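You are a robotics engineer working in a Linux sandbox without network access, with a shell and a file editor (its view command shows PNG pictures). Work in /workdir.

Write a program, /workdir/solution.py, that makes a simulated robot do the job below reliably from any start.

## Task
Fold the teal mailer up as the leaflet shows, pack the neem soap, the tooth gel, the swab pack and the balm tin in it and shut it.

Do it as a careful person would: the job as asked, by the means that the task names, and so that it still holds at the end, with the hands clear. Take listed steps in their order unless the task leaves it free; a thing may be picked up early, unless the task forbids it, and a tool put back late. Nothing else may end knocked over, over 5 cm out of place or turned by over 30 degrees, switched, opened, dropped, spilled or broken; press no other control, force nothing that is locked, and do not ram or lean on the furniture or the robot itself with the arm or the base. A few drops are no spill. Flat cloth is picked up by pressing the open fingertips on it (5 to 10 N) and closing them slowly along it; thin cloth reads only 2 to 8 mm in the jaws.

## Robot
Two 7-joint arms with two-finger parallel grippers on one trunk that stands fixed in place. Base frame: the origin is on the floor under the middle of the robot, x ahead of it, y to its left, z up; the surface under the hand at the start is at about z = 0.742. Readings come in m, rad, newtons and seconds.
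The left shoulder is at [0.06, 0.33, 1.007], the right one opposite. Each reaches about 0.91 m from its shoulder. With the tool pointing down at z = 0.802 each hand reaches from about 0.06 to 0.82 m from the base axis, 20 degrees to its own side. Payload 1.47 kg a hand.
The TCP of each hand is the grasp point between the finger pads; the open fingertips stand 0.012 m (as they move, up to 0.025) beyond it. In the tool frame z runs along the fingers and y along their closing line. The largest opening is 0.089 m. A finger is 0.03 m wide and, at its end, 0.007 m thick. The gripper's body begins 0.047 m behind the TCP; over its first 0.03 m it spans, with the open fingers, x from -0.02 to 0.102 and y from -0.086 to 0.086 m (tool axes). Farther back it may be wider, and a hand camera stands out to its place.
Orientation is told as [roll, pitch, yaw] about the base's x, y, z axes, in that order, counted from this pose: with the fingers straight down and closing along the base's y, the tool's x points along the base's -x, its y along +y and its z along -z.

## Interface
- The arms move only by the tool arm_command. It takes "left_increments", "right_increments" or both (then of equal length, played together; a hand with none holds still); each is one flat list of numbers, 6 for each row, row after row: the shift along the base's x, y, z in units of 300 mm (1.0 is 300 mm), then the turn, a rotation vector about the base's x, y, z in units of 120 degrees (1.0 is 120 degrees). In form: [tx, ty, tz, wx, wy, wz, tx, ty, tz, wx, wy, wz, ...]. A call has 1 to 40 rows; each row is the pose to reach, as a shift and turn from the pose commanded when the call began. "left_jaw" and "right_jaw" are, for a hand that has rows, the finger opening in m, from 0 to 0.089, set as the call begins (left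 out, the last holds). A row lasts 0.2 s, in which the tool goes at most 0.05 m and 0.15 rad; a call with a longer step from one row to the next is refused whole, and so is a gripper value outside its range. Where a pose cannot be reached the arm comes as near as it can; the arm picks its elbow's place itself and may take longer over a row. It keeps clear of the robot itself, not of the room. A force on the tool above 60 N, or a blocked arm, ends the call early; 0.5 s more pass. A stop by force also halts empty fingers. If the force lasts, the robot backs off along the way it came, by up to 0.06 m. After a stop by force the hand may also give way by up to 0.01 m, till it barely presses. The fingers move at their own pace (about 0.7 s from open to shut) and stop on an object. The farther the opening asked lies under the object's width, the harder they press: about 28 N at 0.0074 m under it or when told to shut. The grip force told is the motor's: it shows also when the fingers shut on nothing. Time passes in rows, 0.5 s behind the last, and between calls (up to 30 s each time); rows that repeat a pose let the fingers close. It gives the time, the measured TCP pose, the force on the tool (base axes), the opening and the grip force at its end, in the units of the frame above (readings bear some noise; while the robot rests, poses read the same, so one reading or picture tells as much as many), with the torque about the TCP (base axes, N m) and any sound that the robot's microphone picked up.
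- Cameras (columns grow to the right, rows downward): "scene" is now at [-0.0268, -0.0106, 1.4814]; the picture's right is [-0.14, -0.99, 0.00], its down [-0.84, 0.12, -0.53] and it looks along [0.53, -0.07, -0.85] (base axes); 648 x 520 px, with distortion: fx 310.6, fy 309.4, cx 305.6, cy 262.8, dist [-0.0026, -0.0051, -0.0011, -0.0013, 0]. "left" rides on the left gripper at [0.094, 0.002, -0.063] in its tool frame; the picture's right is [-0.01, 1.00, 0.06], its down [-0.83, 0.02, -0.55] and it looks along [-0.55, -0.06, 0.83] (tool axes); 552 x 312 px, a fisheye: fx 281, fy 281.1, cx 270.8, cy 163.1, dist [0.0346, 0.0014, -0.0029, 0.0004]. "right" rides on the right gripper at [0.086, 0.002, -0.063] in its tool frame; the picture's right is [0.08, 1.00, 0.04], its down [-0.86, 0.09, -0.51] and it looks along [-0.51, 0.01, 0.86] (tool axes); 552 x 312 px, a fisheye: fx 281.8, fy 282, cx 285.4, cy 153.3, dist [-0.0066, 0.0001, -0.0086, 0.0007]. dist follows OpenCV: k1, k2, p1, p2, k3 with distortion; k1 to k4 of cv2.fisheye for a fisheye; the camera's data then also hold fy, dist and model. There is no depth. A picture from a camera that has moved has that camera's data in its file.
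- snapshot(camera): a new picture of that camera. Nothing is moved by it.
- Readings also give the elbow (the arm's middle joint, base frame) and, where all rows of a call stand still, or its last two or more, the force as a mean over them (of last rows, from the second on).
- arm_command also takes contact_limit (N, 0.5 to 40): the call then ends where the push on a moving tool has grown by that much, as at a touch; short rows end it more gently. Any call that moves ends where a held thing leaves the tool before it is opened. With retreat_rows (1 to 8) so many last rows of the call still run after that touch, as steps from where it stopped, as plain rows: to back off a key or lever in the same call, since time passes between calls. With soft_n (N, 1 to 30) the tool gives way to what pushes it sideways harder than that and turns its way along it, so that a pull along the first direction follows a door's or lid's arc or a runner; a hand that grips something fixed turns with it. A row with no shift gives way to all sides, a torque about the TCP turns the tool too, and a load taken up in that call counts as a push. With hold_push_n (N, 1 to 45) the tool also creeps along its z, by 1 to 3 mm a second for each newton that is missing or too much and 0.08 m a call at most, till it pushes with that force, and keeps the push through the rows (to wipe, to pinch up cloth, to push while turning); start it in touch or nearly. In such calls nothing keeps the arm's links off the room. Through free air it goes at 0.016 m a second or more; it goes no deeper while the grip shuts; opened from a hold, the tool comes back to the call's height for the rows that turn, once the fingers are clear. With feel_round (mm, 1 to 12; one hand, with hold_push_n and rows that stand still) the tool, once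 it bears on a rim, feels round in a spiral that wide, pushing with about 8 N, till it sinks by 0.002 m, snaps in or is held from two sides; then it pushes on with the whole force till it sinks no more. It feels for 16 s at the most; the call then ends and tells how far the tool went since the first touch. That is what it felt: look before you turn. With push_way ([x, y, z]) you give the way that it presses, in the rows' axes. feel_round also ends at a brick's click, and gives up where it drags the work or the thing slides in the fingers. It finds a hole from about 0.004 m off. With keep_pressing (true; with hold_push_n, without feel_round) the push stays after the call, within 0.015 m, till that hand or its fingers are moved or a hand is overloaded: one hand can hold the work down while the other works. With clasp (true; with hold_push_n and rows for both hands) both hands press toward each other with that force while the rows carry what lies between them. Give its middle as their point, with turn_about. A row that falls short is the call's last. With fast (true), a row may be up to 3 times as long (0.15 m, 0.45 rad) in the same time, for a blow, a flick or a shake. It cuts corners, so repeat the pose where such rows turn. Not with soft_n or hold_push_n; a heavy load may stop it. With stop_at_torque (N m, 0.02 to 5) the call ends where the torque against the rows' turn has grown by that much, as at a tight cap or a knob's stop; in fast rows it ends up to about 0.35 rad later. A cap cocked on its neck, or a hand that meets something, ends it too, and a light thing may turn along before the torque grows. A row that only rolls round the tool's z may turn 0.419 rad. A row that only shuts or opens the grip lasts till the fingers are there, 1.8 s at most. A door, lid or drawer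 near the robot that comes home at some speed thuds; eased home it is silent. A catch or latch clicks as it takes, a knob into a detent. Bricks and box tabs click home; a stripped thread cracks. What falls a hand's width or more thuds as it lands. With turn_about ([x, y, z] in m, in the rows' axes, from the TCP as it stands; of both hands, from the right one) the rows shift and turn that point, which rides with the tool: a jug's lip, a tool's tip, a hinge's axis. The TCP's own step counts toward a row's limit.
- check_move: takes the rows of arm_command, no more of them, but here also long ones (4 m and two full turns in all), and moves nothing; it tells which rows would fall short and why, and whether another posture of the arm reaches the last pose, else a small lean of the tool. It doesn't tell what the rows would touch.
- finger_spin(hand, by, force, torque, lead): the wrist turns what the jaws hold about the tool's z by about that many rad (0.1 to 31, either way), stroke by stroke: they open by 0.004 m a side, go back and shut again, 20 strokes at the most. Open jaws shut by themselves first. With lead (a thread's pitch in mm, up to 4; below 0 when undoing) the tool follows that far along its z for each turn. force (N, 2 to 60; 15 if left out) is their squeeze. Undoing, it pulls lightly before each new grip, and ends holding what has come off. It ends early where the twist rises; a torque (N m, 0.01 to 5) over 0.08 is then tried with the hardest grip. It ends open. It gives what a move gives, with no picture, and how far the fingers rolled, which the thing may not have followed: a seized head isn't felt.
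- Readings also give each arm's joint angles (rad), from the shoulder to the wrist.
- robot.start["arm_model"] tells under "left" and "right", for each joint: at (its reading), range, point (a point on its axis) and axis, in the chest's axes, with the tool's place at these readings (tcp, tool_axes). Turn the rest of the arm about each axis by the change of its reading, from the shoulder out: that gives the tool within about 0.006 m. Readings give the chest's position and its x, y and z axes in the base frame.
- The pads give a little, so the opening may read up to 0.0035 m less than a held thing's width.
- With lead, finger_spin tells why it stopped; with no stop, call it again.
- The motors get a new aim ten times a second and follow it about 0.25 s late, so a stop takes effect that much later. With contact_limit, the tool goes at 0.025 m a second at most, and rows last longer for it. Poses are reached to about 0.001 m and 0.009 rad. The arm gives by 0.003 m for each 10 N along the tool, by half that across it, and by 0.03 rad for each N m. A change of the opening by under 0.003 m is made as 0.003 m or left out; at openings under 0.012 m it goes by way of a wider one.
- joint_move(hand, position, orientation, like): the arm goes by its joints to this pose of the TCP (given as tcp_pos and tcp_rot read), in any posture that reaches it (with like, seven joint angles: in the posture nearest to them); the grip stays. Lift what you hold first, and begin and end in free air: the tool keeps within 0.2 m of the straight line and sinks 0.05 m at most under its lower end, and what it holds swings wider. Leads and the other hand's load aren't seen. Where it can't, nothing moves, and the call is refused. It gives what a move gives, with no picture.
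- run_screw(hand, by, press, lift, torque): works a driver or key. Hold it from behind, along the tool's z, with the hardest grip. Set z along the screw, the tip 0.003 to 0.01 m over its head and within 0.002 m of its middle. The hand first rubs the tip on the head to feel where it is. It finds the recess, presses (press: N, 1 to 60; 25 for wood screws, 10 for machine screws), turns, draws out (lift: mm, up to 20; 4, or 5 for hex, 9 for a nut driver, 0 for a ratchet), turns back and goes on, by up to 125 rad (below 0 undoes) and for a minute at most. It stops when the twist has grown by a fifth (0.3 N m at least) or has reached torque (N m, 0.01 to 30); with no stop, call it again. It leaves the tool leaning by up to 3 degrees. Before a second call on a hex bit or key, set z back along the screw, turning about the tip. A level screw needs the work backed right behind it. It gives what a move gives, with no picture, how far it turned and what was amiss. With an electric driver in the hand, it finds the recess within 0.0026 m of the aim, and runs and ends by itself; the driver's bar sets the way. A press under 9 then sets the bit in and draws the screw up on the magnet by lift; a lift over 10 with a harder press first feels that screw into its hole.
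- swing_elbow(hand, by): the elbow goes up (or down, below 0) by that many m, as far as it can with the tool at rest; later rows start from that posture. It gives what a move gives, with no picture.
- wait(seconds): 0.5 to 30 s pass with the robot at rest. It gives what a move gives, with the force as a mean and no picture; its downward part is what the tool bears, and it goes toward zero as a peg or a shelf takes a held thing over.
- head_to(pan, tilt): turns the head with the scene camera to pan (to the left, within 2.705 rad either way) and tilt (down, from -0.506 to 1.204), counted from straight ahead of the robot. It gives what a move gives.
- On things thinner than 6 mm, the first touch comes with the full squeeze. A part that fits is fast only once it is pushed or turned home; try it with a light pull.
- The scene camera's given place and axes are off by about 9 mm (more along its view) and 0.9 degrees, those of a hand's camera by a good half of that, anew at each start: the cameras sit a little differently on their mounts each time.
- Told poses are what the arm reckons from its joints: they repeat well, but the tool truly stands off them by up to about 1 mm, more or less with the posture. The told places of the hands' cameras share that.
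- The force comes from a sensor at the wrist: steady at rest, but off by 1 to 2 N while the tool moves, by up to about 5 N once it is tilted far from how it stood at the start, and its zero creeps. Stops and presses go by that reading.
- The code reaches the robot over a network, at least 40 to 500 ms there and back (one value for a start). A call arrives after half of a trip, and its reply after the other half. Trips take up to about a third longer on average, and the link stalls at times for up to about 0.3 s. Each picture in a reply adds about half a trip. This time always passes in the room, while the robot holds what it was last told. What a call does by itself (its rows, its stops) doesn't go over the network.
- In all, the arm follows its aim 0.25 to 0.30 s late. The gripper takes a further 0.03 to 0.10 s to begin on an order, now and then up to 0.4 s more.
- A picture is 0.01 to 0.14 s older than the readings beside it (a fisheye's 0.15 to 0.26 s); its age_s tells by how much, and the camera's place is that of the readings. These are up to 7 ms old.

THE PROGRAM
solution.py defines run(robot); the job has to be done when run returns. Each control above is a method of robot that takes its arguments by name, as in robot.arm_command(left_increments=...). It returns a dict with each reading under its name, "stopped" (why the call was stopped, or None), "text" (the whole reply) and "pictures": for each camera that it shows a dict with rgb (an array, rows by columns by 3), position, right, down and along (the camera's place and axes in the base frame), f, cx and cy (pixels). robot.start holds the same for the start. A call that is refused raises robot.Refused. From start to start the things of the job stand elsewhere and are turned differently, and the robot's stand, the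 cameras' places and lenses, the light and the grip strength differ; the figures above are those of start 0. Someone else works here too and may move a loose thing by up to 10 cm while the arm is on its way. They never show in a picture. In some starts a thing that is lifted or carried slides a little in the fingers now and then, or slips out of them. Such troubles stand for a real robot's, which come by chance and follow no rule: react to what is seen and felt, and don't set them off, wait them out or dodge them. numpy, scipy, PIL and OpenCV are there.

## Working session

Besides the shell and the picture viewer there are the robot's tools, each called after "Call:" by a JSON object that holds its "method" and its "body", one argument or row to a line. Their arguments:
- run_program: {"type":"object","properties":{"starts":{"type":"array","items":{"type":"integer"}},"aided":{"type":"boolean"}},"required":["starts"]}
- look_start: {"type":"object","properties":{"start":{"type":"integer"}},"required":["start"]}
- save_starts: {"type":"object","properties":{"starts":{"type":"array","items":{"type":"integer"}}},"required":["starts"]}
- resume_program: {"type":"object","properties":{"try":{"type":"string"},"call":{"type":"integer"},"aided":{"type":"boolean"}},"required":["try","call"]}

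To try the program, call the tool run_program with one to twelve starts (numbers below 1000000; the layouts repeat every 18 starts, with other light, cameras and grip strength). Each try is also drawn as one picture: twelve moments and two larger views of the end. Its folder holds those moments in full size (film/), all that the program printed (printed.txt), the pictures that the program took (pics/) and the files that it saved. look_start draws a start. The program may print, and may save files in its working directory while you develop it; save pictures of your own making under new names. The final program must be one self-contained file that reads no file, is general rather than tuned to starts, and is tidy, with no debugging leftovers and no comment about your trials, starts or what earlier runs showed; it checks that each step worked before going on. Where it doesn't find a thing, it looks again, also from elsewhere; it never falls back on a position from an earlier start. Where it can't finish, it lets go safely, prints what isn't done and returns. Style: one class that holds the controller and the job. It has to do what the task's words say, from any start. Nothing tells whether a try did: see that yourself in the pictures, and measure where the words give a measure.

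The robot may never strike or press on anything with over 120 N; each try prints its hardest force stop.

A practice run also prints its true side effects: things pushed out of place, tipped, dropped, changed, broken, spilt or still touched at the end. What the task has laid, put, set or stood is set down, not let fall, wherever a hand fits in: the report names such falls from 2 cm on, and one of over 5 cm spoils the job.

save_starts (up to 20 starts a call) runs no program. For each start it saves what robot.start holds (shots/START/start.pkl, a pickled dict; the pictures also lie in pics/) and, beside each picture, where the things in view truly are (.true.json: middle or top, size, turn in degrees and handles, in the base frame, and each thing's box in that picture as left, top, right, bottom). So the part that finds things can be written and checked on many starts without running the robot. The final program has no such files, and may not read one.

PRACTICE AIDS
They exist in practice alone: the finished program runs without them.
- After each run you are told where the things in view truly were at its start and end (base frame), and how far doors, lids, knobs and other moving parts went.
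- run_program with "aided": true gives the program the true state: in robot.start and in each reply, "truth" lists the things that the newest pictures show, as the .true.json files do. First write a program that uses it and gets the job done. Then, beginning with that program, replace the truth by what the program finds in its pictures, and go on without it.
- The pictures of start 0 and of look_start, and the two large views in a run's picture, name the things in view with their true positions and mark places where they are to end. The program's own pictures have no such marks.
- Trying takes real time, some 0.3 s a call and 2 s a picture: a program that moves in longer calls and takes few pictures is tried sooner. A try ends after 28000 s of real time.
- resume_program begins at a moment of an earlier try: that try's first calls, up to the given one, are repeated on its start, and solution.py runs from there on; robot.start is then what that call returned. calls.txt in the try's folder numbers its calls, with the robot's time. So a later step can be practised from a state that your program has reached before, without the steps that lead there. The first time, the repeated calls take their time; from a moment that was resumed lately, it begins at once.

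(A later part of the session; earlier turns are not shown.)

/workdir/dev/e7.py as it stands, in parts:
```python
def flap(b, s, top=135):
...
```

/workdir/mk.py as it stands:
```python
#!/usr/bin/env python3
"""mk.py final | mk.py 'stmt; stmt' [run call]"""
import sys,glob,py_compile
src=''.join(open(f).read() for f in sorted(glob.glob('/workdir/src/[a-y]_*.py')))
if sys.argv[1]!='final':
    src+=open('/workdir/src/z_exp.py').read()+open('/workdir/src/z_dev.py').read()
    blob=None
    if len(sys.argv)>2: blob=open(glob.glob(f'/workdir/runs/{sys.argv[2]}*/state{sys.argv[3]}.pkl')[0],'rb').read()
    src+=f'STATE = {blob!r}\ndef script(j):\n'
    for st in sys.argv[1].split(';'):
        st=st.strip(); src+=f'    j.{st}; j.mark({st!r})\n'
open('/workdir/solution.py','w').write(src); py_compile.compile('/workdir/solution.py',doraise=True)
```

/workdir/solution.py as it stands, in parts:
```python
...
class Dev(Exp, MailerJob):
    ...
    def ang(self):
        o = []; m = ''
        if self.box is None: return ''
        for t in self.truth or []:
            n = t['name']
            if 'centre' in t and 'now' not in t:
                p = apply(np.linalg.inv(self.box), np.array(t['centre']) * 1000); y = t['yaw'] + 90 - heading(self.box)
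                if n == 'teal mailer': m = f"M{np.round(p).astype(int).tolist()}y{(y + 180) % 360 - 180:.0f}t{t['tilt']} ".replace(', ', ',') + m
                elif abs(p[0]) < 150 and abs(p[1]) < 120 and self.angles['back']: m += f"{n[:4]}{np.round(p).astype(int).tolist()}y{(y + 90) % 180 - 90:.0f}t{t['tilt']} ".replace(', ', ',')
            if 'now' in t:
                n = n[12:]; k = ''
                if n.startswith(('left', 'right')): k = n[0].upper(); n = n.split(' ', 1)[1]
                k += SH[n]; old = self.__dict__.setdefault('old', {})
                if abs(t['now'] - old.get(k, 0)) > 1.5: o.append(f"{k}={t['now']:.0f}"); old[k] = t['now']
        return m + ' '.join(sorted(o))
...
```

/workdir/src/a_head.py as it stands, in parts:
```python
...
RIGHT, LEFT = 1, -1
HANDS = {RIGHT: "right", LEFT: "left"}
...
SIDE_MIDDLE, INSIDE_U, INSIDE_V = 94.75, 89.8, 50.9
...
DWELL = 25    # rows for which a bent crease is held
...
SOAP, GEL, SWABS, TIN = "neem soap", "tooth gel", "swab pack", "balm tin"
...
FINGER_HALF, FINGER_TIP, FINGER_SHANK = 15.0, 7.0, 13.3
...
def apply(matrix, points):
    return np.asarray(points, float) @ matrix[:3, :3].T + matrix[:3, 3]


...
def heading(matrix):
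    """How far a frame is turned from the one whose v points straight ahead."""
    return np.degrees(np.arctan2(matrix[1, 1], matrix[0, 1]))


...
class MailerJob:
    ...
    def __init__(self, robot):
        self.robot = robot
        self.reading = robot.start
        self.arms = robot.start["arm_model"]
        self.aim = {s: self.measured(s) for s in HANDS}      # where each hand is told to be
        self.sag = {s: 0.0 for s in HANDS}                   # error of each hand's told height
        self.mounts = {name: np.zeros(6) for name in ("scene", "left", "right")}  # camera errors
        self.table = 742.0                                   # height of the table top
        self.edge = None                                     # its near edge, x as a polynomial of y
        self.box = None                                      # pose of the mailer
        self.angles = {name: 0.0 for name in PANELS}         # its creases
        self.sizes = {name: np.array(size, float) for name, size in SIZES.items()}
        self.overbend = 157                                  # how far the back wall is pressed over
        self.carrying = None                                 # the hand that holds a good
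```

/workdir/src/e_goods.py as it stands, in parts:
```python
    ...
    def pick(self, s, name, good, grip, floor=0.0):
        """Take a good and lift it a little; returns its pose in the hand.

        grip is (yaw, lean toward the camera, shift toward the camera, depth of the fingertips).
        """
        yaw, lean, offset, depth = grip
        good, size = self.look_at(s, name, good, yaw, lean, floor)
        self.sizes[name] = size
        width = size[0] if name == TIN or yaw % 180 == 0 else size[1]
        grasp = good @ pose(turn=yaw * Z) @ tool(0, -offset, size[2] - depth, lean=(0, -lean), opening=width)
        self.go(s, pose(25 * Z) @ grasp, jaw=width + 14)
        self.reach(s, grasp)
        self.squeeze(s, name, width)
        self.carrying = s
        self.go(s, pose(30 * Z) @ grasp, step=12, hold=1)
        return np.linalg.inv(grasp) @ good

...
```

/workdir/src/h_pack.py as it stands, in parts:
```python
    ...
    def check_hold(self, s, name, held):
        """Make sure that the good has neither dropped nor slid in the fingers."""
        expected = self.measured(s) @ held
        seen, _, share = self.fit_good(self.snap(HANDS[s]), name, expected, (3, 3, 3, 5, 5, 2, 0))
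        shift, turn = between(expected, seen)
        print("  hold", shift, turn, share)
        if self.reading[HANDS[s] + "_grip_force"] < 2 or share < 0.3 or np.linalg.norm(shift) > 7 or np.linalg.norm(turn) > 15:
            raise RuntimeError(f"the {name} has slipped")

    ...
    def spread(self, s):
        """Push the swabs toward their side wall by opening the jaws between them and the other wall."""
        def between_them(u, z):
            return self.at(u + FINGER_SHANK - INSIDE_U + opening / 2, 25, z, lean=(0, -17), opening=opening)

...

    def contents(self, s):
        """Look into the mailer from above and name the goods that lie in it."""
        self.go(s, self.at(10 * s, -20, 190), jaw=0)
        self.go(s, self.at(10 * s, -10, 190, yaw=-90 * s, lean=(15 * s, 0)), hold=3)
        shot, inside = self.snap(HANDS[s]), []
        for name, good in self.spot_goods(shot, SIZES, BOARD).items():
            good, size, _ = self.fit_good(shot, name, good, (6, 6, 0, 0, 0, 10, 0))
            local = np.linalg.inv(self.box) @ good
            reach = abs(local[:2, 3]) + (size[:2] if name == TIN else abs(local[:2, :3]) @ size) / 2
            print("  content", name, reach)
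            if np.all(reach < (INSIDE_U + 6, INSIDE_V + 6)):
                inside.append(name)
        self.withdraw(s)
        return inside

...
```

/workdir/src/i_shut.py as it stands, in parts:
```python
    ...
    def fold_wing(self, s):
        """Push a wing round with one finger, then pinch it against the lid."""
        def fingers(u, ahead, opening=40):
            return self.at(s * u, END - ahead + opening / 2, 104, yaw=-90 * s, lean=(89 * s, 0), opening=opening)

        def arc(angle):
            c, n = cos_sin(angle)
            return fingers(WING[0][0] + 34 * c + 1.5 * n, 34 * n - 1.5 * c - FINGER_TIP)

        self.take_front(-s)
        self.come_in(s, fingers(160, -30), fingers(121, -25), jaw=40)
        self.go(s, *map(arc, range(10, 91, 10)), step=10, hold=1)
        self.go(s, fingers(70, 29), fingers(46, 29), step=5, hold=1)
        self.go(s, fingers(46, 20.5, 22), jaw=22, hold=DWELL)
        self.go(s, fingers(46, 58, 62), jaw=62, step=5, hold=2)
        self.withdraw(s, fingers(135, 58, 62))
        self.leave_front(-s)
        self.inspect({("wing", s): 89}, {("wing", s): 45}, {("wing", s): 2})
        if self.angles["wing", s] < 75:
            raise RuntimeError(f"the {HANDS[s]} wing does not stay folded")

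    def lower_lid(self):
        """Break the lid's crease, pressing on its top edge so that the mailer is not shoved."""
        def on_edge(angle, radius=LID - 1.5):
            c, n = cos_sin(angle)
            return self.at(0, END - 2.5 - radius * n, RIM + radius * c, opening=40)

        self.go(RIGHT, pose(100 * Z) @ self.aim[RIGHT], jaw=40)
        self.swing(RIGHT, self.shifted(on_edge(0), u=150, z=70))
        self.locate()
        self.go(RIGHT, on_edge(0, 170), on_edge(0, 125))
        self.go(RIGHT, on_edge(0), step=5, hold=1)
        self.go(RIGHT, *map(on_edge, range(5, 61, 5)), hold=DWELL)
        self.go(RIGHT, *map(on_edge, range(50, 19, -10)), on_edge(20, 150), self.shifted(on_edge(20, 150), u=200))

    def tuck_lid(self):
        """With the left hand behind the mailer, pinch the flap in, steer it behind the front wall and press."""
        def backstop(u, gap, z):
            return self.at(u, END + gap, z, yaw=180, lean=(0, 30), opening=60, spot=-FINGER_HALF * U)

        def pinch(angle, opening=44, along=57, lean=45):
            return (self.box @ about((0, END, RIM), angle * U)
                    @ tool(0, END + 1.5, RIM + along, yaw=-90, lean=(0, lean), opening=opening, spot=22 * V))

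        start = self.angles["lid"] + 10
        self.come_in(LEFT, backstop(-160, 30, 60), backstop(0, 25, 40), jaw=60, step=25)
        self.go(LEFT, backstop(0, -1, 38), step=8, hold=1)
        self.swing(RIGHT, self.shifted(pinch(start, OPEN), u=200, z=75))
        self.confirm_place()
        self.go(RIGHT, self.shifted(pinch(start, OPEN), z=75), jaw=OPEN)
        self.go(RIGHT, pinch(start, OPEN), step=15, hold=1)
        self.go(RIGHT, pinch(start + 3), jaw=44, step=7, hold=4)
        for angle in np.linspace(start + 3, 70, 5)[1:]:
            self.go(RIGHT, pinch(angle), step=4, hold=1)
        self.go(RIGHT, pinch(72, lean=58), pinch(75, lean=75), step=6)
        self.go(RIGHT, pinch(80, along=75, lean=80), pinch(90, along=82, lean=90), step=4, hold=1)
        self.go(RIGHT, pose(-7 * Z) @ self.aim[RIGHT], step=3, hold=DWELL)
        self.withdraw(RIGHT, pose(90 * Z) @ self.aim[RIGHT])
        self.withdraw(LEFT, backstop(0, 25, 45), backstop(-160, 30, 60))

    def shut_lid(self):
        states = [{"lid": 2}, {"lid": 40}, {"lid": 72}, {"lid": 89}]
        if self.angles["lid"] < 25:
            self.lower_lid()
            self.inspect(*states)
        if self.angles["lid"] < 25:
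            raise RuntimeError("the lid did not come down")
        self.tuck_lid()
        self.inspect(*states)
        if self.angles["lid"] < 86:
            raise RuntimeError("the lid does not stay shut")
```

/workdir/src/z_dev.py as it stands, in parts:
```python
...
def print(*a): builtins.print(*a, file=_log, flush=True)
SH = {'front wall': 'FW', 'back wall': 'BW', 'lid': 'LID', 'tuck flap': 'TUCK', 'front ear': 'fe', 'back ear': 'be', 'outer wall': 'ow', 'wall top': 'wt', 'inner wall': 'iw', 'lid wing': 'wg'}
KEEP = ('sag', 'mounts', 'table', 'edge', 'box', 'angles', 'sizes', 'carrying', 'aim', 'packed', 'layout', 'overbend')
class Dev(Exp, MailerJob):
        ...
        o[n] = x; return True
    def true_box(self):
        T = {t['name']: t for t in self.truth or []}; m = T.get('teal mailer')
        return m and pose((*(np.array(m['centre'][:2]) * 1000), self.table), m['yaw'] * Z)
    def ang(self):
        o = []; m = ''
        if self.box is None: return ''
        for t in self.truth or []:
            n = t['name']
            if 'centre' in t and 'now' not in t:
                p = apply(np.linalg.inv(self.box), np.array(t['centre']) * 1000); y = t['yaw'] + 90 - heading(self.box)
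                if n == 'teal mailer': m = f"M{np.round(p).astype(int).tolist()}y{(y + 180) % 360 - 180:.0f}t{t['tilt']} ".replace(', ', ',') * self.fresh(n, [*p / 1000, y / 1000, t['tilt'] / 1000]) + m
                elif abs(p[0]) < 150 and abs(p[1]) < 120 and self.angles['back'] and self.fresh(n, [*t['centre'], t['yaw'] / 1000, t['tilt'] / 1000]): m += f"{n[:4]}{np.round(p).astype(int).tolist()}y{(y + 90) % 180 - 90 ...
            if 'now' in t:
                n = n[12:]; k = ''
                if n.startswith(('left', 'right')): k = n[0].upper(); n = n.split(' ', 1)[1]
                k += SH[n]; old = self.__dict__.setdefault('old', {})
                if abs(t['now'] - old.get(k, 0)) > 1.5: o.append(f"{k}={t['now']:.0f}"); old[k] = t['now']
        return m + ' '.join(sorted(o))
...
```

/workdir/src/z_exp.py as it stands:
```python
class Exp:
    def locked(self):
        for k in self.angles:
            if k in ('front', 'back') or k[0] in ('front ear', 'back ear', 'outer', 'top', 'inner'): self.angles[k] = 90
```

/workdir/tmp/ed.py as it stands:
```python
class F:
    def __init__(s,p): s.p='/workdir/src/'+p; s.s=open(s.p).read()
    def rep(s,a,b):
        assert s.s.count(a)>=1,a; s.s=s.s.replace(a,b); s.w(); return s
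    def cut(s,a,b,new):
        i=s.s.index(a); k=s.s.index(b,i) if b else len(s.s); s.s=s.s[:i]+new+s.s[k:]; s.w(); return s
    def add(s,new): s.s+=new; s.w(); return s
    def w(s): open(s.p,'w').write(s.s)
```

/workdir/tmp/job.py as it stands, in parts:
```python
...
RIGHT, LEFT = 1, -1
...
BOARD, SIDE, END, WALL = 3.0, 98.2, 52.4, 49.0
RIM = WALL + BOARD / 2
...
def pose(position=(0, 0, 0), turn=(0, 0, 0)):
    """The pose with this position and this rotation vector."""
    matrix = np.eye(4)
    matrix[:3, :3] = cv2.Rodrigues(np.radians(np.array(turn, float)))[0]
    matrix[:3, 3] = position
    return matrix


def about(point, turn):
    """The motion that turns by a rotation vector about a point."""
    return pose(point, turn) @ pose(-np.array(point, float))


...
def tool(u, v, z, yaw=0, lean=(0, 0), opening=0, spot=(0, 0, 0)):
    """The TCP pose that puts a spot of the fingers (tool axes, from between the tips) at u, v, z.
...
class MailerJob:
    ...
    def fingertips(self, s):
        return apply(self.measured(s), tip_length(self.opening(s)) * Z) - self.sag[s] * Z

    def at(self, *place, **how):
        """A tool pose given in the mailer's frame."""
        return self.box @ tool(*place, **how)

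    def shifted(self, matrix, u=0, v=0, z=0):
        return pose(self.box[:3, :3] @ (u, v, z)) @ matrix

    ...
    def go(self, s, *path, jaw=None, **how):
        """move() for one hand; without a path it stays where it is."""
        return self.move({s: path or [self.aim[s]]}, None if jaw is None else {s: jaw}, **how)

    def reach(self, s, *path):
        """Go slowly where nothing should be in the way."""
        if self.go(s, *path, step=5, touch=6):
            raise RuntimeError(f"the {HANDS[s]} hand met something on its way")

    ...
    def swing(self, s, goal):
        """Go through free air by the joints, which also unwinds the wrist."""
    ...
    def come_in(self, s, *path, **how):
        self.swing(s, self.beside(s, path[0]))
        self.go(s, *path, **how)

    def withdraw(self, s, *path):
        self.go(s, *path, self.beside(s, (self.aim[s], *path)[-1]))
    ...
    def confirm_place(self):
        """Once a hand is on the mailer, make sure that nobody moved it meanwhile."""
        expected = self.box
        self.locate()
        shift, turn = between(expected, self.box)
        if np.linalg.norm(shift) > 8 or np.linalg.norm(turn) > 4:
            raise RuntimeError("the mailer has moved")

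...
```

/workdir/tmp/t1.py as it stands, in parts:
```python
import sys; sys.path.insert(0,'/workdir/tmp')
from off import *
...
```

```bash
cd /workdir; sed -i "s/elif abs(p\[0\]) < 150 and abs(p\[1\]) < 120 and self.angles\['back'\]: m +=/elif abs(p[0]) < 150 and abs(p[1]) < 120 and self.angles['back'] and self.fresh(n, [*t['centre'], t['yaw'] \/ 1000, t['tilt'] \/ 1000]): m +=/; s/    def true_box(self):/    def fresh(self, n, x):\n        o = self.__dict__.setdefault('oldp', {})\n        if n in o and abs(np.array(x) - o[n]).max() < 0.0015: return False\n        o[n] = x; return True\n&/; s/if n == 'teal mailer': m = \(f\".*\).replace(', ', ',') + m/if n == 'teal mailer': m = \1.replace(', ', ',') * self.fresh(n, [*p \/ 1000, y \/ 1000, t['tilt'] \/ 1000]) + m/" src/z_dev.py; ./la | grep -vE "look_at|find_goods|inspect|take_front|leave_front" | python3 -c "
import sys,re
last={}
for l in sys.stdin:
    def f(m):
        k=m.group(1)
        if last.get(k)==m.group(0): return ''
        last[k]=m.group(0); return m.group(0)
    print(re.sub(r' (M|swab|neem|balm|toot)\[[^ ]*',f,l.rstrip())[:170])"
```

```text
runs/055_start14
## locked() call 309 t=598
  locate 313 [443.   -0] 0.1 81/80 err [1.  0] 0.1 [90]
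  good 316 swab pack err [ 0.8 -1.7 -0] 0.2 t0 size err [-0.4 -3.1 -1. ] share 0.57
  good 319 swab pack err [ 2.3 -1.8 -0] 0.4 t0 size err [-1.  -3.4 -1. ] share 0.69
320 pick R[334,64,37]F[0,-1,0]w89g0
321 pick R[334,64,13]F[1,-1,0]w89g0
322 squeeze R[335,64,8]F[1,-1,1]w73g12
323 pick R[336,64,38]F[1,-1,0]w73g12
324 stow R[225,-24,38]F[0,-1,0]w73g12
  locate 325 [443.   -0] 0.0 84/83 err [1.  0] 0.0 [90]
  good 326 swab pack err [0.1 2.1 3. ] 0.5 t0 size err [-1.  -3.4 -1. ] share 0.86
  hold [-0.7  2.6  2] [-1.8 -1.8  0] 0.8607594936708861
327 stow R[33,19,72]w73g11 swab[33,26,73]y-0t0
328 stow R[34,20,36]w73g12 swab[34,26,37]y-0t0
329 stow R[42,31,35]w73g12 swab[42,36,36]y-0t0
330 stow R[42,31,12]w73g12 M[3,3,1]y-0t0 swab[42,37,13]y-0t0  stopped in row 10 (right hand): the force on the tool changed by as much as was asked; the commanded pose no
331 release R[42,31,14]w78g0 M[6,3,1]y-0t0 swab[45,37,12]y-0t0
332 stow R[42,30,89]w78g0
333 spread R[-43,26,75]w46g0 swab[39,34,12]y-0t0
334 spread R[-42,27,7]F[1,0,3]w47g0
335 spread R[-40,25,8]F[1,0,3]w64g0 swab[42,32,12]y-0t0
336 spread R[-40,25,9]F[1,0,2]w72g0 M[-3,0,3]y-0t1 swab[47,32,15]y1t1
337 spread R[-40,25,7]F[0,-1,2]w62g0 M[-3,0,1]y-0t0 swab[47,32,12]y1t0
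338 spread R[-40,25,82]w62g0
339 contents R[10,-20,190]F[1,-1,0]w0g23
340 contents R[10,-9,190]F[0,-1,0]w0g23
  good 341 swab pack err [ 0.6 -3.2 -0] -5.3 t0 size err [-1.  -3.4 -1. ] share 0.50
  content swab pack [88.  51]
342 contents R[229,0,120]w0g23
## pack(SWABS) call 342 t=652
  locate 345 [447.   -2] 0.1 87 err [1.  0] 0.1 [90] swab[51,31,12]y1t0
  good 348 neem soap err [-1.9 -1.3 -0] 0.2 t0 size err [ 0.7  0.5 -1. ] share 0.92
349 pick R[410,-24,41]F[0,-1,0]w83g0
350 pick R[411,-24,16]F[0,-1,0]w83g0
351 squeeze R[411,-25,11]F[1,0,0]w68g18
352 pick R[411,-25,41]w68g19
353 stow R[221,-28,41]w68g19
  locate 354 [447.   -2] 0.1 87 err [1.  0] 0.1 [90]
  good 355 neem soap err [ 2.3 -0.8  1] -0.5 t0 size err [ 0.7  0.5 -1. ] share 0.88
  hold [1.4 0.3 2. ] [-2.3 -2.  -0] 0.881578947368421
356 stow R[-35,9,76]w68g18 neem[-35,20,75]y-0t0
357 stow R[-35,9,39]w68g19 neem[-35,20,38]y-0t0
358 stow R[-43,20,40]F[1,0,0]w68g18 neem[-43,31,38]y-0t0 swab[50,32,12]y1t0
359 stow R[-43,21,15]w68g18 neem[-44,31,13]y-0t0 swab[49,33,12]y1t0  stopped in row 10 (right hand): the force on the tool changed by as much as was asked; the commanded 
360 release R[-43,20,16]w73g0 M[-5,1,1]y-0t0 neem[-46,30,13]y-0t0 swab[46,32,12]y1t0
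361 stow R[-43,20,91]w73g0
362 contents R[10,-20,190]F[1,0,0]w0g23
363 contents R[10,-10,189]w0g23
  good 364 neem soap err [ 1.8 -1.1 -0] -0.5 t0 size err [ 0.7  0.5 -1. ] share 1.00
  content neem soap [79.6 53]
  good 364 swab pack err [ 1.1 -3.8 -0] -5.6 t0 size err [-1.  -3.4 -1. ] share 0.45
  content swab pack [87.4 51]
365 contents R[231,-0,119]F[0,-1,0]w0g24
## pack(SOAP) call 365 t=692
  locate 368 [449.    3] -0.2 89 err [1.  0] -0.2 [90] neem[-41,28,13]y0t0 swab[51,30,12]y1t0
  good 371 balm tin err [-0.6  0.1  0] 1.6 t0 size err [-1.6 -1.6  0. ] share 0.84
372 pick L[-334,-26,34]w60g0
373 pick L[-334,-27,9]w60g0
374 squeeze L[-334,-27,7]w47g18
375 pick L[-334,-27,37]F[-1,0,0]w47g18
376 stow L[-230,-20,37]w47g18
  locate 377 [449.    3] -0.2 89 err [1.  0] -0.2 [90]
  good 378 balm tin err [0.2 0.4 1] 1.0 t0 size err [-1.6 -1.6  0. ] share 0.56
  hold [-0.7 -0.4  0] [-2.   0.6  0. ] 0.5648148148148148
379 stow L[46,-13,72]w47g19 balm[47,-14,73]y-2t0
380 stow L[46,-14,34]F[0,-1,0]w47g18 balm[46,-16,36]y-2t0
381 stow L[51,-14,35]w47g18 balm[50,-15,36]y-2t0
382 stow L[51,-14,10]w47g18 balm[51,-15,11]y-2t0  stopped in row 10 (left hand): the force on the tool changed by as much as was asked; the commanded pose now l
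383 release L[50,-14,10]F[-1,0,0]w52g0 neem[-40,28,13]y0t0
384 stow L[51,-13,86]w52g0 swab[52,31,12]y1t0 balm[52,-15,11]y-2t0
385 contents L[-10,-20,190]w0g22
386 contents L[-10,-10,190]w0g22
  good 387 neem soap err [ 1.1  2.9 -0] -1.2 t0 size err [ 0.7  0.5 -1. ] share 0.80
  content neem soap [77.3 50]
  good 387 swab pack err [ 1.   1.3 -0] -4.7 t0 size err [-1.  -3.4 -1. ] share 0.41
  content swab pack [88.4 50]
  good 387 balm tin err [2.8 0.5 0] -87.6 t0 size err [-1.6 -1.6  0. ] share 0.85
  content balm tin [74.6 34]
388 contents L[-230,-0,119]w0g22
## pack(TIN) call 388 t=727
  locate 391 [448.9   2] 0.0 91 err [0.9 0] 0.0 [90] neem[-40,28,13]y-0t0
  good 394 tooth gel err [ 1.2  0.5 -0] -0.2 t0 size err [ 2.8  1.2 -1. ] share 0.97
395 pick L[-330,85,35]w42g0
396 pick L[-330,85,10]w42g0
397 squeeze L[-330,85,9]w27g4
398 pick L[-330,86,38]F[0,0,-1]w27g4
399 stow L[-229,-19,39]w27g4
  locate 400 [448.9   2] -0.1 92 err [0.9 0] -0.1 [90] neem[-41,28,13]y0t0 swab[51,31,12]y1t0 balm[51,-15,11]y-2t0
  good 401 tooth gel err [-1.4 -0.7  6] 1.6 t0 size err [ 2.8  1.2 -1. ] share 0.85
  hold [-1.7  0.6  6] [8.8 0.8 1] 0.8508771929824561
402 stow L[-31,-18,73]w27g4 toot[-32,-19,74]y0t0
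403 stow L[-32,-18,36]F[0,-1,0]w27g4 toot[-32,-19,37]y0t0
404 stow L[-32,-23,36]w27g4 toot[-32,-23,37]y0t0
405 stow L[-32,-23,12]w27g4 toot[-32,-23,13]y0t0  stopped in row 10 (left hand): the force on the tool changed by as much as was asked; the commanded p
406 release L[-32,-22,12]w32g0 toot[-32,-24,13]y0t0 swab[51,30,12]y1t0
407 stow L[-33,-23,88]w33g0 M[-1,-3,1]y0t0 neem[-41,26,13]y0t0 toot[-33,-26,13]y0t0 swab[50,29,12]y1t0 balm[50,-17,11]y-1t0
408 contents L[-10,-20,190]F[-1,0,0]w0g22
409 contents L[-10,-10,190]w0g23
  good 410 neem soap err [ 1.   3.9 -0] 0.0 t0 size err [ 0.7  0.5 -1. ] share 0.88
  content neem soap [79.  48]
  good 410 tooth gel err [-1.3  1.4 -0] 0.2 t0 size err [ 2.8  1.2 -1. ] share 0.61
  content tooth gel [81.5 41]
  good 410 swab pack err [-1.5  1.3 -0] 0.3 t0 size err [-1.  -3.4 -1. ] share 0.51
  content swab pack [85.9 44]
  good 410 balm tin err [ 3.3 -0.4  0] -89.5 t0 size err [-1.6 -1.6  0. ] share 0.88
  content balm tin [73.4 36]
411 contents L[-230,-0,119]w0g23
## pack(GEL) call 411 t=766
  locate 417 [446.3   2] 0.4 74/64/65/24/19/26 err [ 0.3 -0] 0.4 [90, 1, 0] neem[-40,29,13]y-0t0 toot[-33,-23,13]y-0t0 swab[51,31,12]y1t0 balm[50,-15,11]y-1t0
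  locate 419 [447.1   2] 0.1 94 err [ 1.1 -0] 0.1 [90] neem[-40,28,13]y-0t0 toot[-32,-24,13]y-0t0 balm[51,-15,11]y-1t0
  locate 423 [448.5   1] 0.6 65/51 err [ 1.5 -0] 0.6 [90] neem[-41,29,13]y-1t0 toot[-33,-23,13]y-1t0 swab[51,30,12]y0t0 balm[50,-15,11]y-2t0
425 fold_flap R[227,7,190]F[-2,-2,0]w40g0 neem[-42,29,13]y0t0 toot[-34,-23,13]y0t0 swab[50,30,12]y1t0 FW=90
426 fold_flap R[230,52,186]F[-3,-2,0]w40g0 swab[50,30,12]y0t0
427 fold_flap R[110,52,186]F[-3,-2,0]w40g0
428 fold_flap R[68,53,186]F[-3,-2,1]w40g0
429 fold_flap R[67,52,186]F[-3,-3,1]w3g26 TUCK=2
430 fold_flap L[-31,-52,35]F[2,1,3]w3g25 R[67,32,125]F[-5,-4,1]w3g25 neem[-42,30,13]y0t0 toot[-33,-22,13]y0t0 swab[50,32,12]y1t0 balm[50,-14,11]y-2t0 Rwg=-17 TUCK=141
431 fold_flap R[67,32,125]F[-5,-4,1]w3g25 balm[50,-13,11]y-2t0
432 fold_flap R[67,19,155]F[-7,-2,0]w3g25 neem[-42,29,13]y0t0 toot[-34,-23,13]y0t0 swab[50,31,12]y1t0 balm[49,-14,11]y-2t0 Rwg=-6 TUCK=86
433 fold_flap R[67,19,155]F[-3,-3,1]w30g0 swab[50,31,12]y0t0 balm[49,-15,11]y-2t0 TUCK=82
434 fold_flap R[229,19,155]F[-3,-2,1]w30g0
  locate 442 [440.6   1] -0.4 74/66/20/20 err [ 0.6 -0] 0.6 [90, 78, -1] neem[-41,29,13]y0t0 toot[-32,-23,13]y-1t0 swab[51,32,12]y0t0 balm[51,-14,11]y-2t0
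## fold_flap() call 442 t=821
  locate 444 [441.5   1] -0.7 91 err [ 1.5 -0] 0.3 [90] neem[-41,28,13]y1t0 toot[-32,-24,13]y-0t0 swab[51,31,12]y1t0 balm[51,-15,11]y-1t0
  locate 448 [443.   -0] -0.5 63/29 err [ 1.  -1] 0.5 [90] neem[-43,29,13]y-0t0 toot[-34,-23,13]y-0t0 swab[49,30,12]y1t0 balm[49,-16,11]y-1t0
450 fold_wing R[242,0,120]F[-3,-2,0]w88g0 neem[-43,28,13]y0t0 toot[-34,-23,13]y0t0 balm[49,-15,11]y-2t0
451 fold_wing R[122,97,103]F[-2,-2,1]w40g0
452 fold_wing R[90,45,103]F[-1,-2,-1]w40g0 M[-3,0,1]y0t0 neem[-44,29,13]y0t0 toot[-35,-22,13]y0t0 swab[48,32,13]y1t0 balm[48,-14,12]y-1t0 Rwg=78
453 fold_wing R[46,43,104]F[-2,-4,2]w40g1 M[-3,0,1]y1t0 neem[-44,29,13]y1t0 swab[47,33,12]y2t0 balm[48,-13,11]y-1t0 Rwg=130
454 fold_wing R[44,42,104]F[-6,-4,2]w32g24 swab[48,33,12]y2t0 Rwg=135
455 fold_wing R[46,26,103]F[-3,-2,1]w62g0 M[-3,0,1]y0t0 neem[-44,29,13]y0t0 swab[48,32,12]y1t0 Rwg=75
456 fold_wing L[-33,-52,35]F[-3,-1,7]w3g25 R[234,-0,120]F[-3,-2,1]w62g0 balm[48,-14,11]y-1t0
  locate 464 [441.7   2] 0.3 77/75/70/77/77/70 err [ 0.7 -0] 0.3 [90, 77] neem[-41,29,13]y-0t0 toot[-32,-22,13]y-0t0 swab[51,31,12]y1t0 balm[51,-15,11]y-1t0
## fold_wing(1) call 464 t=862
  locate 466 [442.2   2] -0.3 89 err [ 1.2 -0] -0.3 [90] neem[-42,28,13]y0t0 toot[-33,-23,13]y0t0 swab[50,31,12]y1t0 balm[50,-15,11]y-1t0
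  locate 470 [443.2   4. ] -0.5 69/27 err [1.2 1. ] -0.5 [90] neem[-40,27,13]y1t0 toot[-31,-24,13]y1t0 swab[52,31,12]y2t0 balm[52,-14,11]y-0t0
472 fold_wing L[-241,0,120]F[0,1,0]w88g0 neem[-39,27,13]y1t0 toot[-30,-24,13]y0t0 balm[53,-15,11]y-1t0
473 fold_wing L[-121,98,104]F[0,1,0]w40g0 toot[-30,-24,13]y1t0 balm[53,-14,11]y-1t0
474 fold_wing L[-91,44,103]F[-3,2,-2]w40g0 M[3,0,1]y0t0 neem[-38,29,14]y0t0 toot[-30,-22,13]y0t0 swab[54,31,12]y1t0 balm[53,-14,12]y-1t0 Lwg=77
475 fold_wing L[-46,43,104]w40g0 neem[-38,29,13]y0t0 toot[-29,-22,13]y0t0 swab[54,32,12]y1t0 balm[54,-14,11]y-2t0 Lwg=133
476 fold_wing L[-44,41,104]F[3,0,0]w28g22 neem[-39,30,13]y0t0 toot[-30,-22,13]y0t0 swab[53,32,12]y1t0 balm[53,-14,11]y-2t0 Lwg=140
477 fold_wing L[-45,25,103]F[0,1,0]w62g0 neem[-39,29,13]y0t0 toot[-30,-23,13]y0t0 balm[53,-14,11]y-1t0 Lwg=79
478 fold_wing L[-234,-0,119]w62g0 neem[-39,28,13]y0t0 swab[53,31,12]y1t0
  locate 486 [441.1  -2] 0.3 83/79/74/83/79/74 err [ 1.1 -0] 0.3 [90, 79] neem[-41,28,13]y-0t0 toot[-32,-23,13]y-0t0 swab[51,32,12]y1t0 balm[51,-14,11]y-1t0
## fold_wing(-1) call 486 t=903
487 lower_lid R[228,-2,220]F[-1,-1,1]w40g0
488 lower_lid R[149,49,220]F[0,-1,0]w40g0
  locate 489 [441.8  -1] 0.3 90 err [1.8 0] 0.3 [90] neem[-41,27,13]y-0t0 toot[-32,-24,13]y-0t0 swab[51,31,12]y1t0 balm[51,-15,11]y-1t0
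490 lower_lid R[0,49,175]F[1,0,0]w40g0
491 lower_lid R[-0,50,153]F[2,-1,5]w40g1 TUCK=92
492 lower_lid R[-1,-15,134]F[10,16,48]w43g12 M[-1,-3,2]y-0t1 neem[-42,26,14]y-0t1 toot[-33,-25,14]y-0t1 swab[50,29,13]y1t1 balm[50,-17,12]y-1t1 BW=92 LID=33 Riw=84 Rwg=70
493 lower_lid R[3,-1,189]F[1,0,-1]w40g0 M[-1,-3,1]y-0t0 neem[-42,26,13]y-0t0 toot[-33,-25,13]y-0t0 swab[50,29,12]y1t0 balm[50,-17,11]y-1t0 LID=17 Rwt=95 TUCK=82 stopped i
494 lower_lid L[-242,0,125]w88g0 R[200,-2,191]F[1,-1,0]w40g0 Riw=85
  locate 500 [439.4  -1] 0.3 81/57/72/72/62/56/58/74 err [ 0.4 -0] 0.3 [90, 18] neem[-41,29,13]y-0t0 toot[-32,-22,13]y-0t0 swab[51,31,12]y1t0 balm[51,-15,11]y-1t0
FAILED the lid did not come down ['  File "solution.py", line 1370, in run', '         ~~~~~~^^^', "    j.shut_lid(); j.mark('shut_lid()')", '  File "solution.py", line 1
## end call 500 t=929
```

```bash
cd /workdir
cat > tmp/p1.py <<'E'
import sys; sys.path.insert(0,'/workdir/tmp')
from ed import F
F('h_pack.py').cut('        def between_them(u, z)','    def contents','''        def between_them(z, opening):
            return self.at(gap / 2 - INSIDE_U, 25, z, lean=(0, -17), opening=opening)

        # The finger that let the swabs go has shown where their wall is.
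        wall = apply(np.linalg.inv(self.box), self.fingertips(s))[0] + self.opening(s) / 2 + FINGER_SHANK
        self.box = self.shifted(self.box, u=wall - INSIDE_U - 3, v=3)
        gap = INSIDE_U + 82 - self.sizes[SWABS][0]
        self.go(s, between_them(80, gap - 55), jaw=gap - 55, hold=1)
        self.reach(s, between_them(12, gap - 55))
        for opening in gap - np.array([38, 30, 40]):
            self.go(s, between_them(11, opening), jaw=opening, hold=2)
        self.go(s, between_them(85, gap - 40), step=20)

''').rep('> 7 or np.linalg.norm(turn) > 15','> 10 or np.linalg.norm(turn) > 20')
F('e_goods.py').rep('''        self.sizes[name] = size
''','').rep('''        self.carrying = s
''','''        self.sizes[name] = size * (Z + (U + V) * (self.opening(s) + 0.5) / width)
        self.carrying = s
''')
F('i_shut.py').rep('''fingers(70, 29), fingers(46, 29), step=5, hold=1)
        self.go(s, fingers(46, 20.5, 22), jaw=22, hold=DWELL)''','''fingers(72, 28), fingers(60, 21), fingers(46, 18), step=5, hold=1)
        self.go(s, fingers(43, 19, 29), jaw=29, hold=1)
        self.go(s, fingers(40, self.pinch[s] - 1.5, self.pinch[s]), jaw=self.pinch[s], hold=DWELL)''').rep('''        if self.angles["wing", s] < 75:
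''','''        if self.angles["wing", s] < 87:
            self.pinch[s] -= 1.5 * (self.angles["wing", s] > 80)
''').rep('''        self.go(RIGHT, *map(on_edge, range(5, 61, 5)), hold=DWELL)
''','''        if self.go(RIGHT, *map(on_edge, range(5, 61, 5)), touch=12):
            raise RuntimeError("a wing catches on its wall")
        self.go(RIGHT, hold=DWELL)
''')
F('a_head.py').rep('''        self.carrying = None ''','''        self.pinch = {s: 21.0 for s in HANDS}                # how closely each wing is pinched to the lid
        self.carrying = None ''')
E
python3 tmp/p1.py; sed -i "s/'overbend')/'overbend', 'pinch')/" src/z_dev.py; python3 - <<'E'
s=open('/workdir/src/z_dev.py').read()
s=s.replace("""                elif abs(p[0]) < 150""","""                else:
                    if self.true_box() is not None: self.tb = self.true_box()
                    tb = self.__dict__.get('tb', self.box); p = apply(np.linalg.inv(tb), np.array(t['centre']) * 1000); y = t['yaw'] + 90 - heading(tb)
                if n != 'teal mailer' and abs(p[0]) < 150""").replace("[*t['centre'], t['yaw'] / 1000, t['tilt'] / 1000]","[*p / 2000, y / 2000, t['tilt'] / 3000]").replace("e[:110]","e[:60]")
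open('/workdir/src/z_dev.py','w').write(s)
E
./mk.py 'locked(); pack(SWABS); pack(SOAP); pack(TIN); pack(GEL); fold_flap(); attempt(j.fold_wing,1); attempt(j.fold_wing,-1); shut_lid()' 053_start14 309
```

```text
(no output)
```

Call:
{"method": "resume_program", "body": {
  "try": "053_start14",
  "call": 309,
  "aided": true
}}

```text
start 14: the program ran to its end; ended at 982 s after 217 calls; force stops 0; side effects: none; picture: runs/056_start14/film.png
truly, at the start (base frame, m): teal mailer middle [0.453, -0.065, 0.732], turned -63.0 degrees; neem soap middle [0.355, -0.4, 0.741], turned -89.0 degrees; teal mailer inside top [0.457, -0.063, 0.734], turned -63.0 degrees; tooth gel middle [0.536, 0.314, 0.741], turned -144.0 degrees; swab pack middle [0.545, -0.289, 0.74], turned 166.0 degrees; balm tin middle [0.349, 0.164, 0.739], turned 13.0 degrees; teal mailer left back ear middle [0.468, 0.074, 0.732], turned to 0.0 degrees (shut 90.0, open 0.0); teal mailer right front ear middle [0.439, -0.204, 0.732], turned to -0.0 degrees (shut 90.0, open 0.0); teal mailer left inner wall middle [0.373, 0.094, 0.732], turned to 0.0 degrees (shut 90.0, open 0.0); teal mailer left wall top middle [0.385, 0.07, 0.732], turned to 0.0 degrees (shut 90.0, open 0.0); teal mailer left outer wall middle [0.398, 0.045, 0.732], turned to -0.0 degrees (shut 90.0, open 0.0); teal mailer left lid wing middle [0.543, 0.098, 0.732], turned to 0.0 degrees (shut 90.0, open 0.0); teal mailer right outer wall middle [0.509, -0.175, 0.732], turned to -0.0 degrees (shut 90.0, open 0.0); teal mailer right wall top middle [0.521, -0.199, 0.732], turned to 0.0 degrees (shut 90.0, open 0.0); teal mailer front wall middle [0.385, -0.099, 0.732], turned to -0.0 degrees (shut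 90.0, open 0.0); teal mailer right inner wall middle [0.533, -0.224, 0.732], turned to 0.0 degrees (shut 90.0, open 0.0)
truly, at the end (base frame, m): teal mailer middle [0.334, -0.101, 0.732], turned -28.0 degrees; neem soap middle [0.33, -0.068, 0.744], turned 152.0 degrees; teal mailer inside top [0.336, -0.098, 0.734], turned -28.0 degrees; tooth gel middle [0.317, -0.118, 0.744], turned -23.0 degrees; swab pack middle [0.395, -0.097, 0.743], turned -28.0 degrees; balm tin middle [0.388, -0.139, 0.742], turned -32.0 degrees; teal mailer right lid wing middle [0.415, -0.134, 0.816], turned to 89.5 degrees (shut 90.0, open 0.0); teal mailer right wall top middle [0.418, -0.146, 0.781], turned to 92.0 degrees (shut 90.0, open 0.0); teal mailer right outer wall middle [0.421, -0.148, 0.757], turned to 89.4 degrees (shut 90.0, open 0.0); teal mailer right inner wall middle [0.414, -0.144, 0.757], turned to 87.2 degrees (shut 90.0, open 0.0); teal mailer tuck flap middle [0.324, -0.121, 0.858], turned to 81.4 degrees (shut 90.0, open 0.0); teal mailer front wall middle [0.309, -0.148, 0.756], turned to 89.9 degrees (shut 90.0, open 0.0); teal mailer lid middle [0.345, -0.08, 0.824], turned to 32.2 degrees (shut 90.0, open 0.0); teal mailer back wall middle [0.359, -0.055, 0.757], turned to 90.4 degrees (shut 90.0, open 0.0); teal mailer left lid wing middle [0.261, -0.052, 0.816], turned to 88.9 degrees (shut 90.0, open 0.0); teal mailer left wall top middle [0.25, -0.056, 0.781], turned to 91.4 degrees (shut 90.0, open 0.0)
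truly, parts that move: teal mailer left back ear turns from 90 (shut) to 0 (open) degrees: 0 at the start, 0 to 89.4 on the way, 89.4 at the end; teal mailer right front ear turns from 90 (shut) to 0 (open) degrees: -0 at the start, -0 to 89.4 on the way, 89.4 at the end; teal mailer left inner wall turns from 90 (shut) to 0 (open) degrees: 0 at the start, 0 to 87.7 on the way, 87.7 at the end; teal mailer left wall top turns from 90 (shut) to 0 (open) degrees: 0 at the start, 0 to 92.6 on the way, 91.4 at the end; teal mailer left outer wall turns from 90 (shut) to 0 (open) degrees: -0 at the start, -0 to 89.4 on the way, 89.4 at the end; teal mailer left lid wing turns from 90 (shut) to 0 (open) degrees: 0 at the start, 0 to 152.4 on the way, 88.9 at the end; teal mailer right outer wall turns from 90 (shut) to 0 (open) degrees: -0 at the start, -0 to 89.4 on the way, 89.4 at the end; teal mailer right wall top turns from 90 (shut) to 0 (open) degrees: 0 at the start, 0 to 92.5 on the way, 92 at the end
```

```bash
cd /workdir; ./la | grep -E "spread|fold_wing.*=|_lid|FAIL|again|hold|^##|Error|release|locate.*, [0-9]+\]" | cut -c1-150
```

```text
## locked() call 309 t=598
  hold [0.4 1.8 1] [-1.7 -2.6  0] 0.7974683544303798
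331 release R[41,30,12]F[-1,0,1]w79g0 M[6,3,1]y-0t0 
333 spread R[-40,25,80]w43g0 M[4,0,1]y-0t0 
334 spread R[-41,24,11]w43g0 
335 spread R[-41,25,12]F[2,-2,4]w60g0 
336 spread R[-41,25,12]F[2,-2,5]w68g0 M[1,-1,3]y-0t1 swab[43,33,15]y0t1 
337 spread R[-41,24,10]w58g0 
338 spread R[-40,24,84]w58g0 
## pack(SWABS) call 342 t=652
  hold [0.5 1.3 2] [-1.4 -1.5 -0] 0.8481012658227848
360 release R[-43,20,19]w73g0 M[-6,0,1]y-0t0 
## pack(SOAP) call 365 t=692
  hold [ 1.1  1.5 -1] [-0.4  2.  -0. ] 0.5555555555555556
383 release L[50,-13,13]w51g0 
## pack(TIN) call 388 t=727
  hold [-2.2 -1.2  8] [7.5 2.9 1] 0.808695652173913
406 release L[-33,-23,11]F[0,1,0]w32g0 
## pack(GEL) call 411 t=764
  locate 417 [441.5   5] -0.2 75/65/67/27/21/27 err [ 0.5 -0] -0.2 [90, 1, 0] 
  locate 442 [441.7   0] -0.2 74/67/20/20 err [0.7 0] -0.2 [90, 77, 0] 
## fold_flap() call 442 t=820
452 fold_wing R[89,45,103]F[0,-2,-1]w40g0 Rwg=81
453 fold_wing R[46,54,104]F[-4,-4,2]w41g1 M[-3,1,1]y1t0 Rwg=148
454 fold_wing R[43,48,103]F[-2,-3,1]w29g0 LID=-2 Rwg=146
455 fold_wing L[-32,-52,36]F[-2,0,6]w3g26 R[40,43,103]F[0,-2,1]w22g1 LID=0 Rwg=152
456 fold_wing R[45,25,103]F[-3,-2,1]w61g0 Rwg=90
  locate 465 [442.    3] 0.3 80/76/70/79/76/71 err [1.  0] 0.3 [90, 88] 
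## attempt(j.fold_wing,1) call 465 t=860
475 fold_wing L[-89,44,103]F[-2,2,-2]w40g0 Lwg=83
476 fold_wing L[-45,53,104]F[0,0,1]w40g0 Lwg=150
477 fold_wing L[-42,47,103]F[-1,0,-1]w29g0 Lwg=148
478 fold_wing L[-40,43,103]F[-3,2,-1]w21g1 LID=0 Lwg=152
479 fold_wing L[-45,25,104]F[0,1,0]w62g0 Lwg=89
  locate 488 [441.9  -2] -0.2 81/78/73/81/78/74 err [ 0.9 -0] -0.2 [90, 90] 
## attempt(j.fold_wing,-1) call 488 t=901
489 lower_lid R[227,0,220]F[-2,-1,0]w40g0 
490 lower_lid R[150,49,221]w40g0 
492 lower_lid R[0,49,175]F[1,0,0]w40g0 
493 lower_lid R[0,50,153]F[2,0,5]w40g1 TUCK=91
494 lower_lid R[-0,-38,102]F[1,-4,4]w40g1 BW=91 LID=60 TUCK=81
495 lower_lid R[-0,-38,101]F[1,-3,4]w40g0 
496 lower_lid R[199,-1,191]F[1,0,0]w40g0 
  locate 502 [441.7  -2] -0.3 56/80/61/69/58/27/68/69 err [ 0.7 -0] -0.3 [90, 34] LID=34
503 tuck_lid L[-230,6,130]w88g0 
504 tuck_lid L[-0,90,32]F[-1,0,0]w60g0 
505 tuck_lid L[-0,65,31]F[-1,2,1]w60g0 
506 tuck_lid R[199,-8,167]F[1,0,0]w88g0 M[0,-3,1]y0t0 
508 tuck_lid R[0,-8,167]F[1,0,0]w88g0 
509 tuck_lid R[-0,-8,92]F[1,0,0]w88g0 
510 tuck_lid R[-0,-7,94]F[2,3,5]w46g6 M[0,-24,1]y-1t0 toot[-32,-29,13]y1t0 LID=14 TUCK=118
511 tuck_lid R[-0,-11,90]F[3,1,8]w46g7 LID=20
512 tuck_lid R[-0,-14,83]F[3,-1,10]w46g6 LID=28 TUCK=121
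513 tuck_lid R[-1,-17,76]F[3,-1,10]w46g6 LID=35 TUCK=123
514 tuck_lid R[-1,-19,70]F[4,-3,12]w46g7 LID=42
515 tuck_lid L[0,65,31]F[-1,0,0]w60g0 R[-1,-12,86]F[7,4,26]w49g16 LID=21 TUCK=121
516 tuck_lid R[-2,-39,72]F[8,4,28]w50g18 M[-2,-34,1]y-2t0 toot[-31,-32,13]y1t0 LID=53 TUCK=131
517 tuck_lid R[-3,-39,71]F[13,-1,39]w50g27 
518 tuck_lid R[0,-52,125]F[1,-1,0]w42g0 M[0,-47,1]y-1t0 LID=30 TUCK=86 stopped in row 3 (right hand): the held thing left the tool;
519 tuck_lid L[1,65,30]w60g0 R[230,-0,121]F[1,0,0]w43g0 M[99,-106,1]y62t0 neem[-19,27,13]y0t0 toot[-7,-23,13]y5t0 swab[52,32,12]y0t0 balm[66,-8,11]y-4
520 tuck_lid L[-229,1,122]F[-1,0,0]w60g0 
  locate 526 [ 333.5 -101] 62.1 3/3/3/3/51/55/60/70 err [-0.5 -0] 0.1 [90, 47] 
FAILED the lid does not stay shut ['  File "solution.py", line 1381, in run', '         ~~~~~~^^^', "    j.shut_lid(); j.mark('shut_lid()')", '  File 
## end call 526 t=981
```

```bash
cd /workdir && cat > tmp/p1.py <<'E'
import sys; sys.path.insert(0,'/workdir/tmp')
from ed import F
F('i_shut.py').rep('range(5, 61, 5)','range(5, 81, 5)').rep('range(50, 19, -10)), on_edge(20, 150), self.shifted(on_edge(20, 150)','range(70, 29, -10)), on_edge(30, 150), self.shifted(on_edge(30, 150)').cut('        def pinch(angle','    def shut_lid','''        def over_crease(angle, along, lean=47.5, gap=0):
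            """The rear fingertip on the lid, this far from its hinge, and the front one on the flap."""
            return (self.box @ about((0, END, RIM), angle * U)
                    @ tool(0, END + 1.5 + gap, RIM + along, yaw=-90, lean=(0, lean), opening=50, spot=25 * V))

        start = self.angles["lid"]
        self.come_in(LEFT, backstop(-160, 30, 60), backstop(0, 25, 40), jaw=60, step=25)
        self.go(LEFT, backstop(0, 1, 36), step=8, hold=1)
        self.swing(RIGHT, self.shifted(over_crease(start, 95, gap=8), u=200, z=50))
        self.confirm_place()
        self.go(RIGHT, self.shifted(over_crease(start, 95, gap=8), z=50), over_crease(start, 95, gap=8), jaw=50)
        self.go(RIGHT, over_crease(start, 74, gap=2), step=8, hold=1)
        for stage in ((55, 66), (60, 56), (62, 51), (66, 51), (70, 51), (74, 52, 58), (79, 62, 77), (90, 80, 90)):
            self.go(RIGHT, over_crease(*stage), step=4, hold=1)
        self.go(RIGHT, pose(-7 * Z) @ self.aim[RIGHT], step=3, hold=DWELL)
        self.withdraw(RIGHT, pose(90 * Z) @ self.aim[RIGHT])
        self.withdraw(LEFT, backstop(0, 25, 45), backstop(-160, 30, 60))

''').rep('pinch the flap in, steer it behind the front wall and press','bend the flap in, steer it behind the front wall and press')
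E
python3 tmp/p1.py; ./mk.py 'shut_lid()' 056_start14 488
```

```text
(no output)
```

Call:
{"method": "resume_program", "body": {
  "try": "056_start14",
  "call": 488,
  "aided": true
}}

```text
start 14: the program ran to its end; ended at 929 s after 15 calls; force stops 0; side effects: none; picture: runs/057_start14/film.png
truly, at the start (base frame, m): teal mailer middle [0.453, -0.065, 0.732], turned -63.0 degrees; neem soap middle [0.355, -0.4, 0.741], turned -89.0 degrees; teal mailer inside top [0.457, -0.063, 0.734], turned -63.0 degrees; tooth gel middle [0.536, 0.314, 0.741], turned -144.0 degrees; swab pack middle [0.545, -0.289, 0.74], turned 166.0 degrees; balm tin middle [0.349, 0.164, 0.739], turned 13.0 degrees; teal mailer left back ear middle [0.468, 0.074, 0.732], turned to 0.0 degrees (shut 90.0, open 0.0); teal mailer right front ear middle [0.439, -0.204, 0.732], turned to -0.0 degrees (shut 90.0, open 0.0); teal mailer left inner wall middle [0.373, 0.094, 0.732], turned to 0.0 degrees (shut 90.0, open 0.0); teal mailer left wall top middle [0.385, 0.07, 0.732], turned to 0.0 degrees (shut 90.0, open 0.0); teal mailer left outer wall middle [0.398, 0.045, 0.732], turned to -0.0 degrees (shut 90.0, open 0.0); teal mailer left lid wing middle [0.543, 0.098, 0.732], turned to 0.0 degrees (shut 90.0, open 0.0); teal mailer right outer wall middle [0.509, -0.175, 0.732], turned to -0.0 degrees (shut 90.0, open 0.0); teal mailer right wall top middle [0.521, -0.199, 0.732], turned to 0.0 degrees (shut 90.0, open 0.0); teal mailer front wall middle [0.385, -0.099, 0.732], turned to -0.0 degrees (shut 90.0, open 0.0); teal mailer right inner wall middle [0.533, -0.224, 0.732], turned to 0.0 degrees (shut 90.0, open 0.0)
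truly, at the end (base frame, m): teal mailer middle [0.44, -0.003, 0.732], turned -90.0 degrees; tooth gel middle [0.417, 0.029, 0.744], turned -89.0 degrees; balm tin middle [0.427, -0.053, 0.742], turned -94.0 degrees; teal mailer right lid wing middle [0.441, -0.09, 0.803], turned to 89.6 degrees (shut 90.0, open 0.0); teal mailer left lid wing middle [0.44, 0.084, 0.803], turned to 88.2 degrees (shut 90.0, open 0.0); teal mailer right wall top middle [0.44, -0.098, 0.781], turned to 92.4 degrees (shut 90.0, open 0.0); teal mailer left wall top middle [0.439, 0.092, 0.781], turned to 92.2 degrees (shut 90.0, open 0.0); teal mailer right outer wall middle [0.44, -0.102, 0.757], turned to 89.4 degrees (shut 90.0, open 0.0); teal mailer left outer wall middle [0.439, 0.095, 0.757], turned to 89.4 degrees (shut 90.0, open 0.0); teal mailer right inner wall middle [0.44, -0.094, 0.757], turned to 86.8 degrees (shut 90.0, open 0.0); teal mailer left inner wall middle [0.439, 0.088, 0.757], turned to 87.0 degrees (shut 90.0, open 0.0); teal mailer lid middle [0.453, -0.003, 0.815], turned to 46.7 degrees (shut 90.0, open 0.0); teal mailer tuck flap middle [0.398, -0.003, 0.836], turned to 77.7 degrees (shut 90.0, open 0.0); teal mailer back wall middle [0.492, -0.003, 0.757], turned to 91.5 degrees (shut 90.0, open 0.0); teal mailer front wall middle [0.387, -0.003, 0.756], turned to 89.9 degrees (shut 90.0, open 0.0); leaflet middle [0.84, -0.071, 0.863], turned -94.0 degrees
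truly, parts that move: teal mailer left back ear turns from 90 (shut) to 0 (open) degrees: 0 at the start, 0 to 89.5 on the way, 89.5 at the end; teal mailer right front ear turns from 90 (shut) to 0 (open) degrees: -0 at the start, -0 to 89.4 on the way, 89.4 at the end; teal mailer left inner wall turns from 90 (shut) to 0 (open) degrees: 0 at the start, 0 to 87 on the way, 87 at the end; teal mailer left wall top turns from 90 (shut) to 0 (open) degrees: 0 at the start, 0 to 92.6 on the way, 92.2 at the end; teal mailer left outer wall turns from 90 (shut) to 0 (open) degrees: -0 at the start, -0 to 89.4 on the way, 89.4 at the end; teal mailer left lid wing turns from 90 (shut) to 0 (open) degrees: 0 at the start, 0 to 152.7 on the way, 88.2 at the end; teal mailer right outer wall turns from 90 (shut) to 0 (open) degrees: -0 at the start, -0 to 89.4 on the way, 89.4 at the end; teal mailer right wall top turns from 90 (shut) to 0 (open) degrees: 0 at the start, 0 to 92.5 on the way, 92.4 at the end
```

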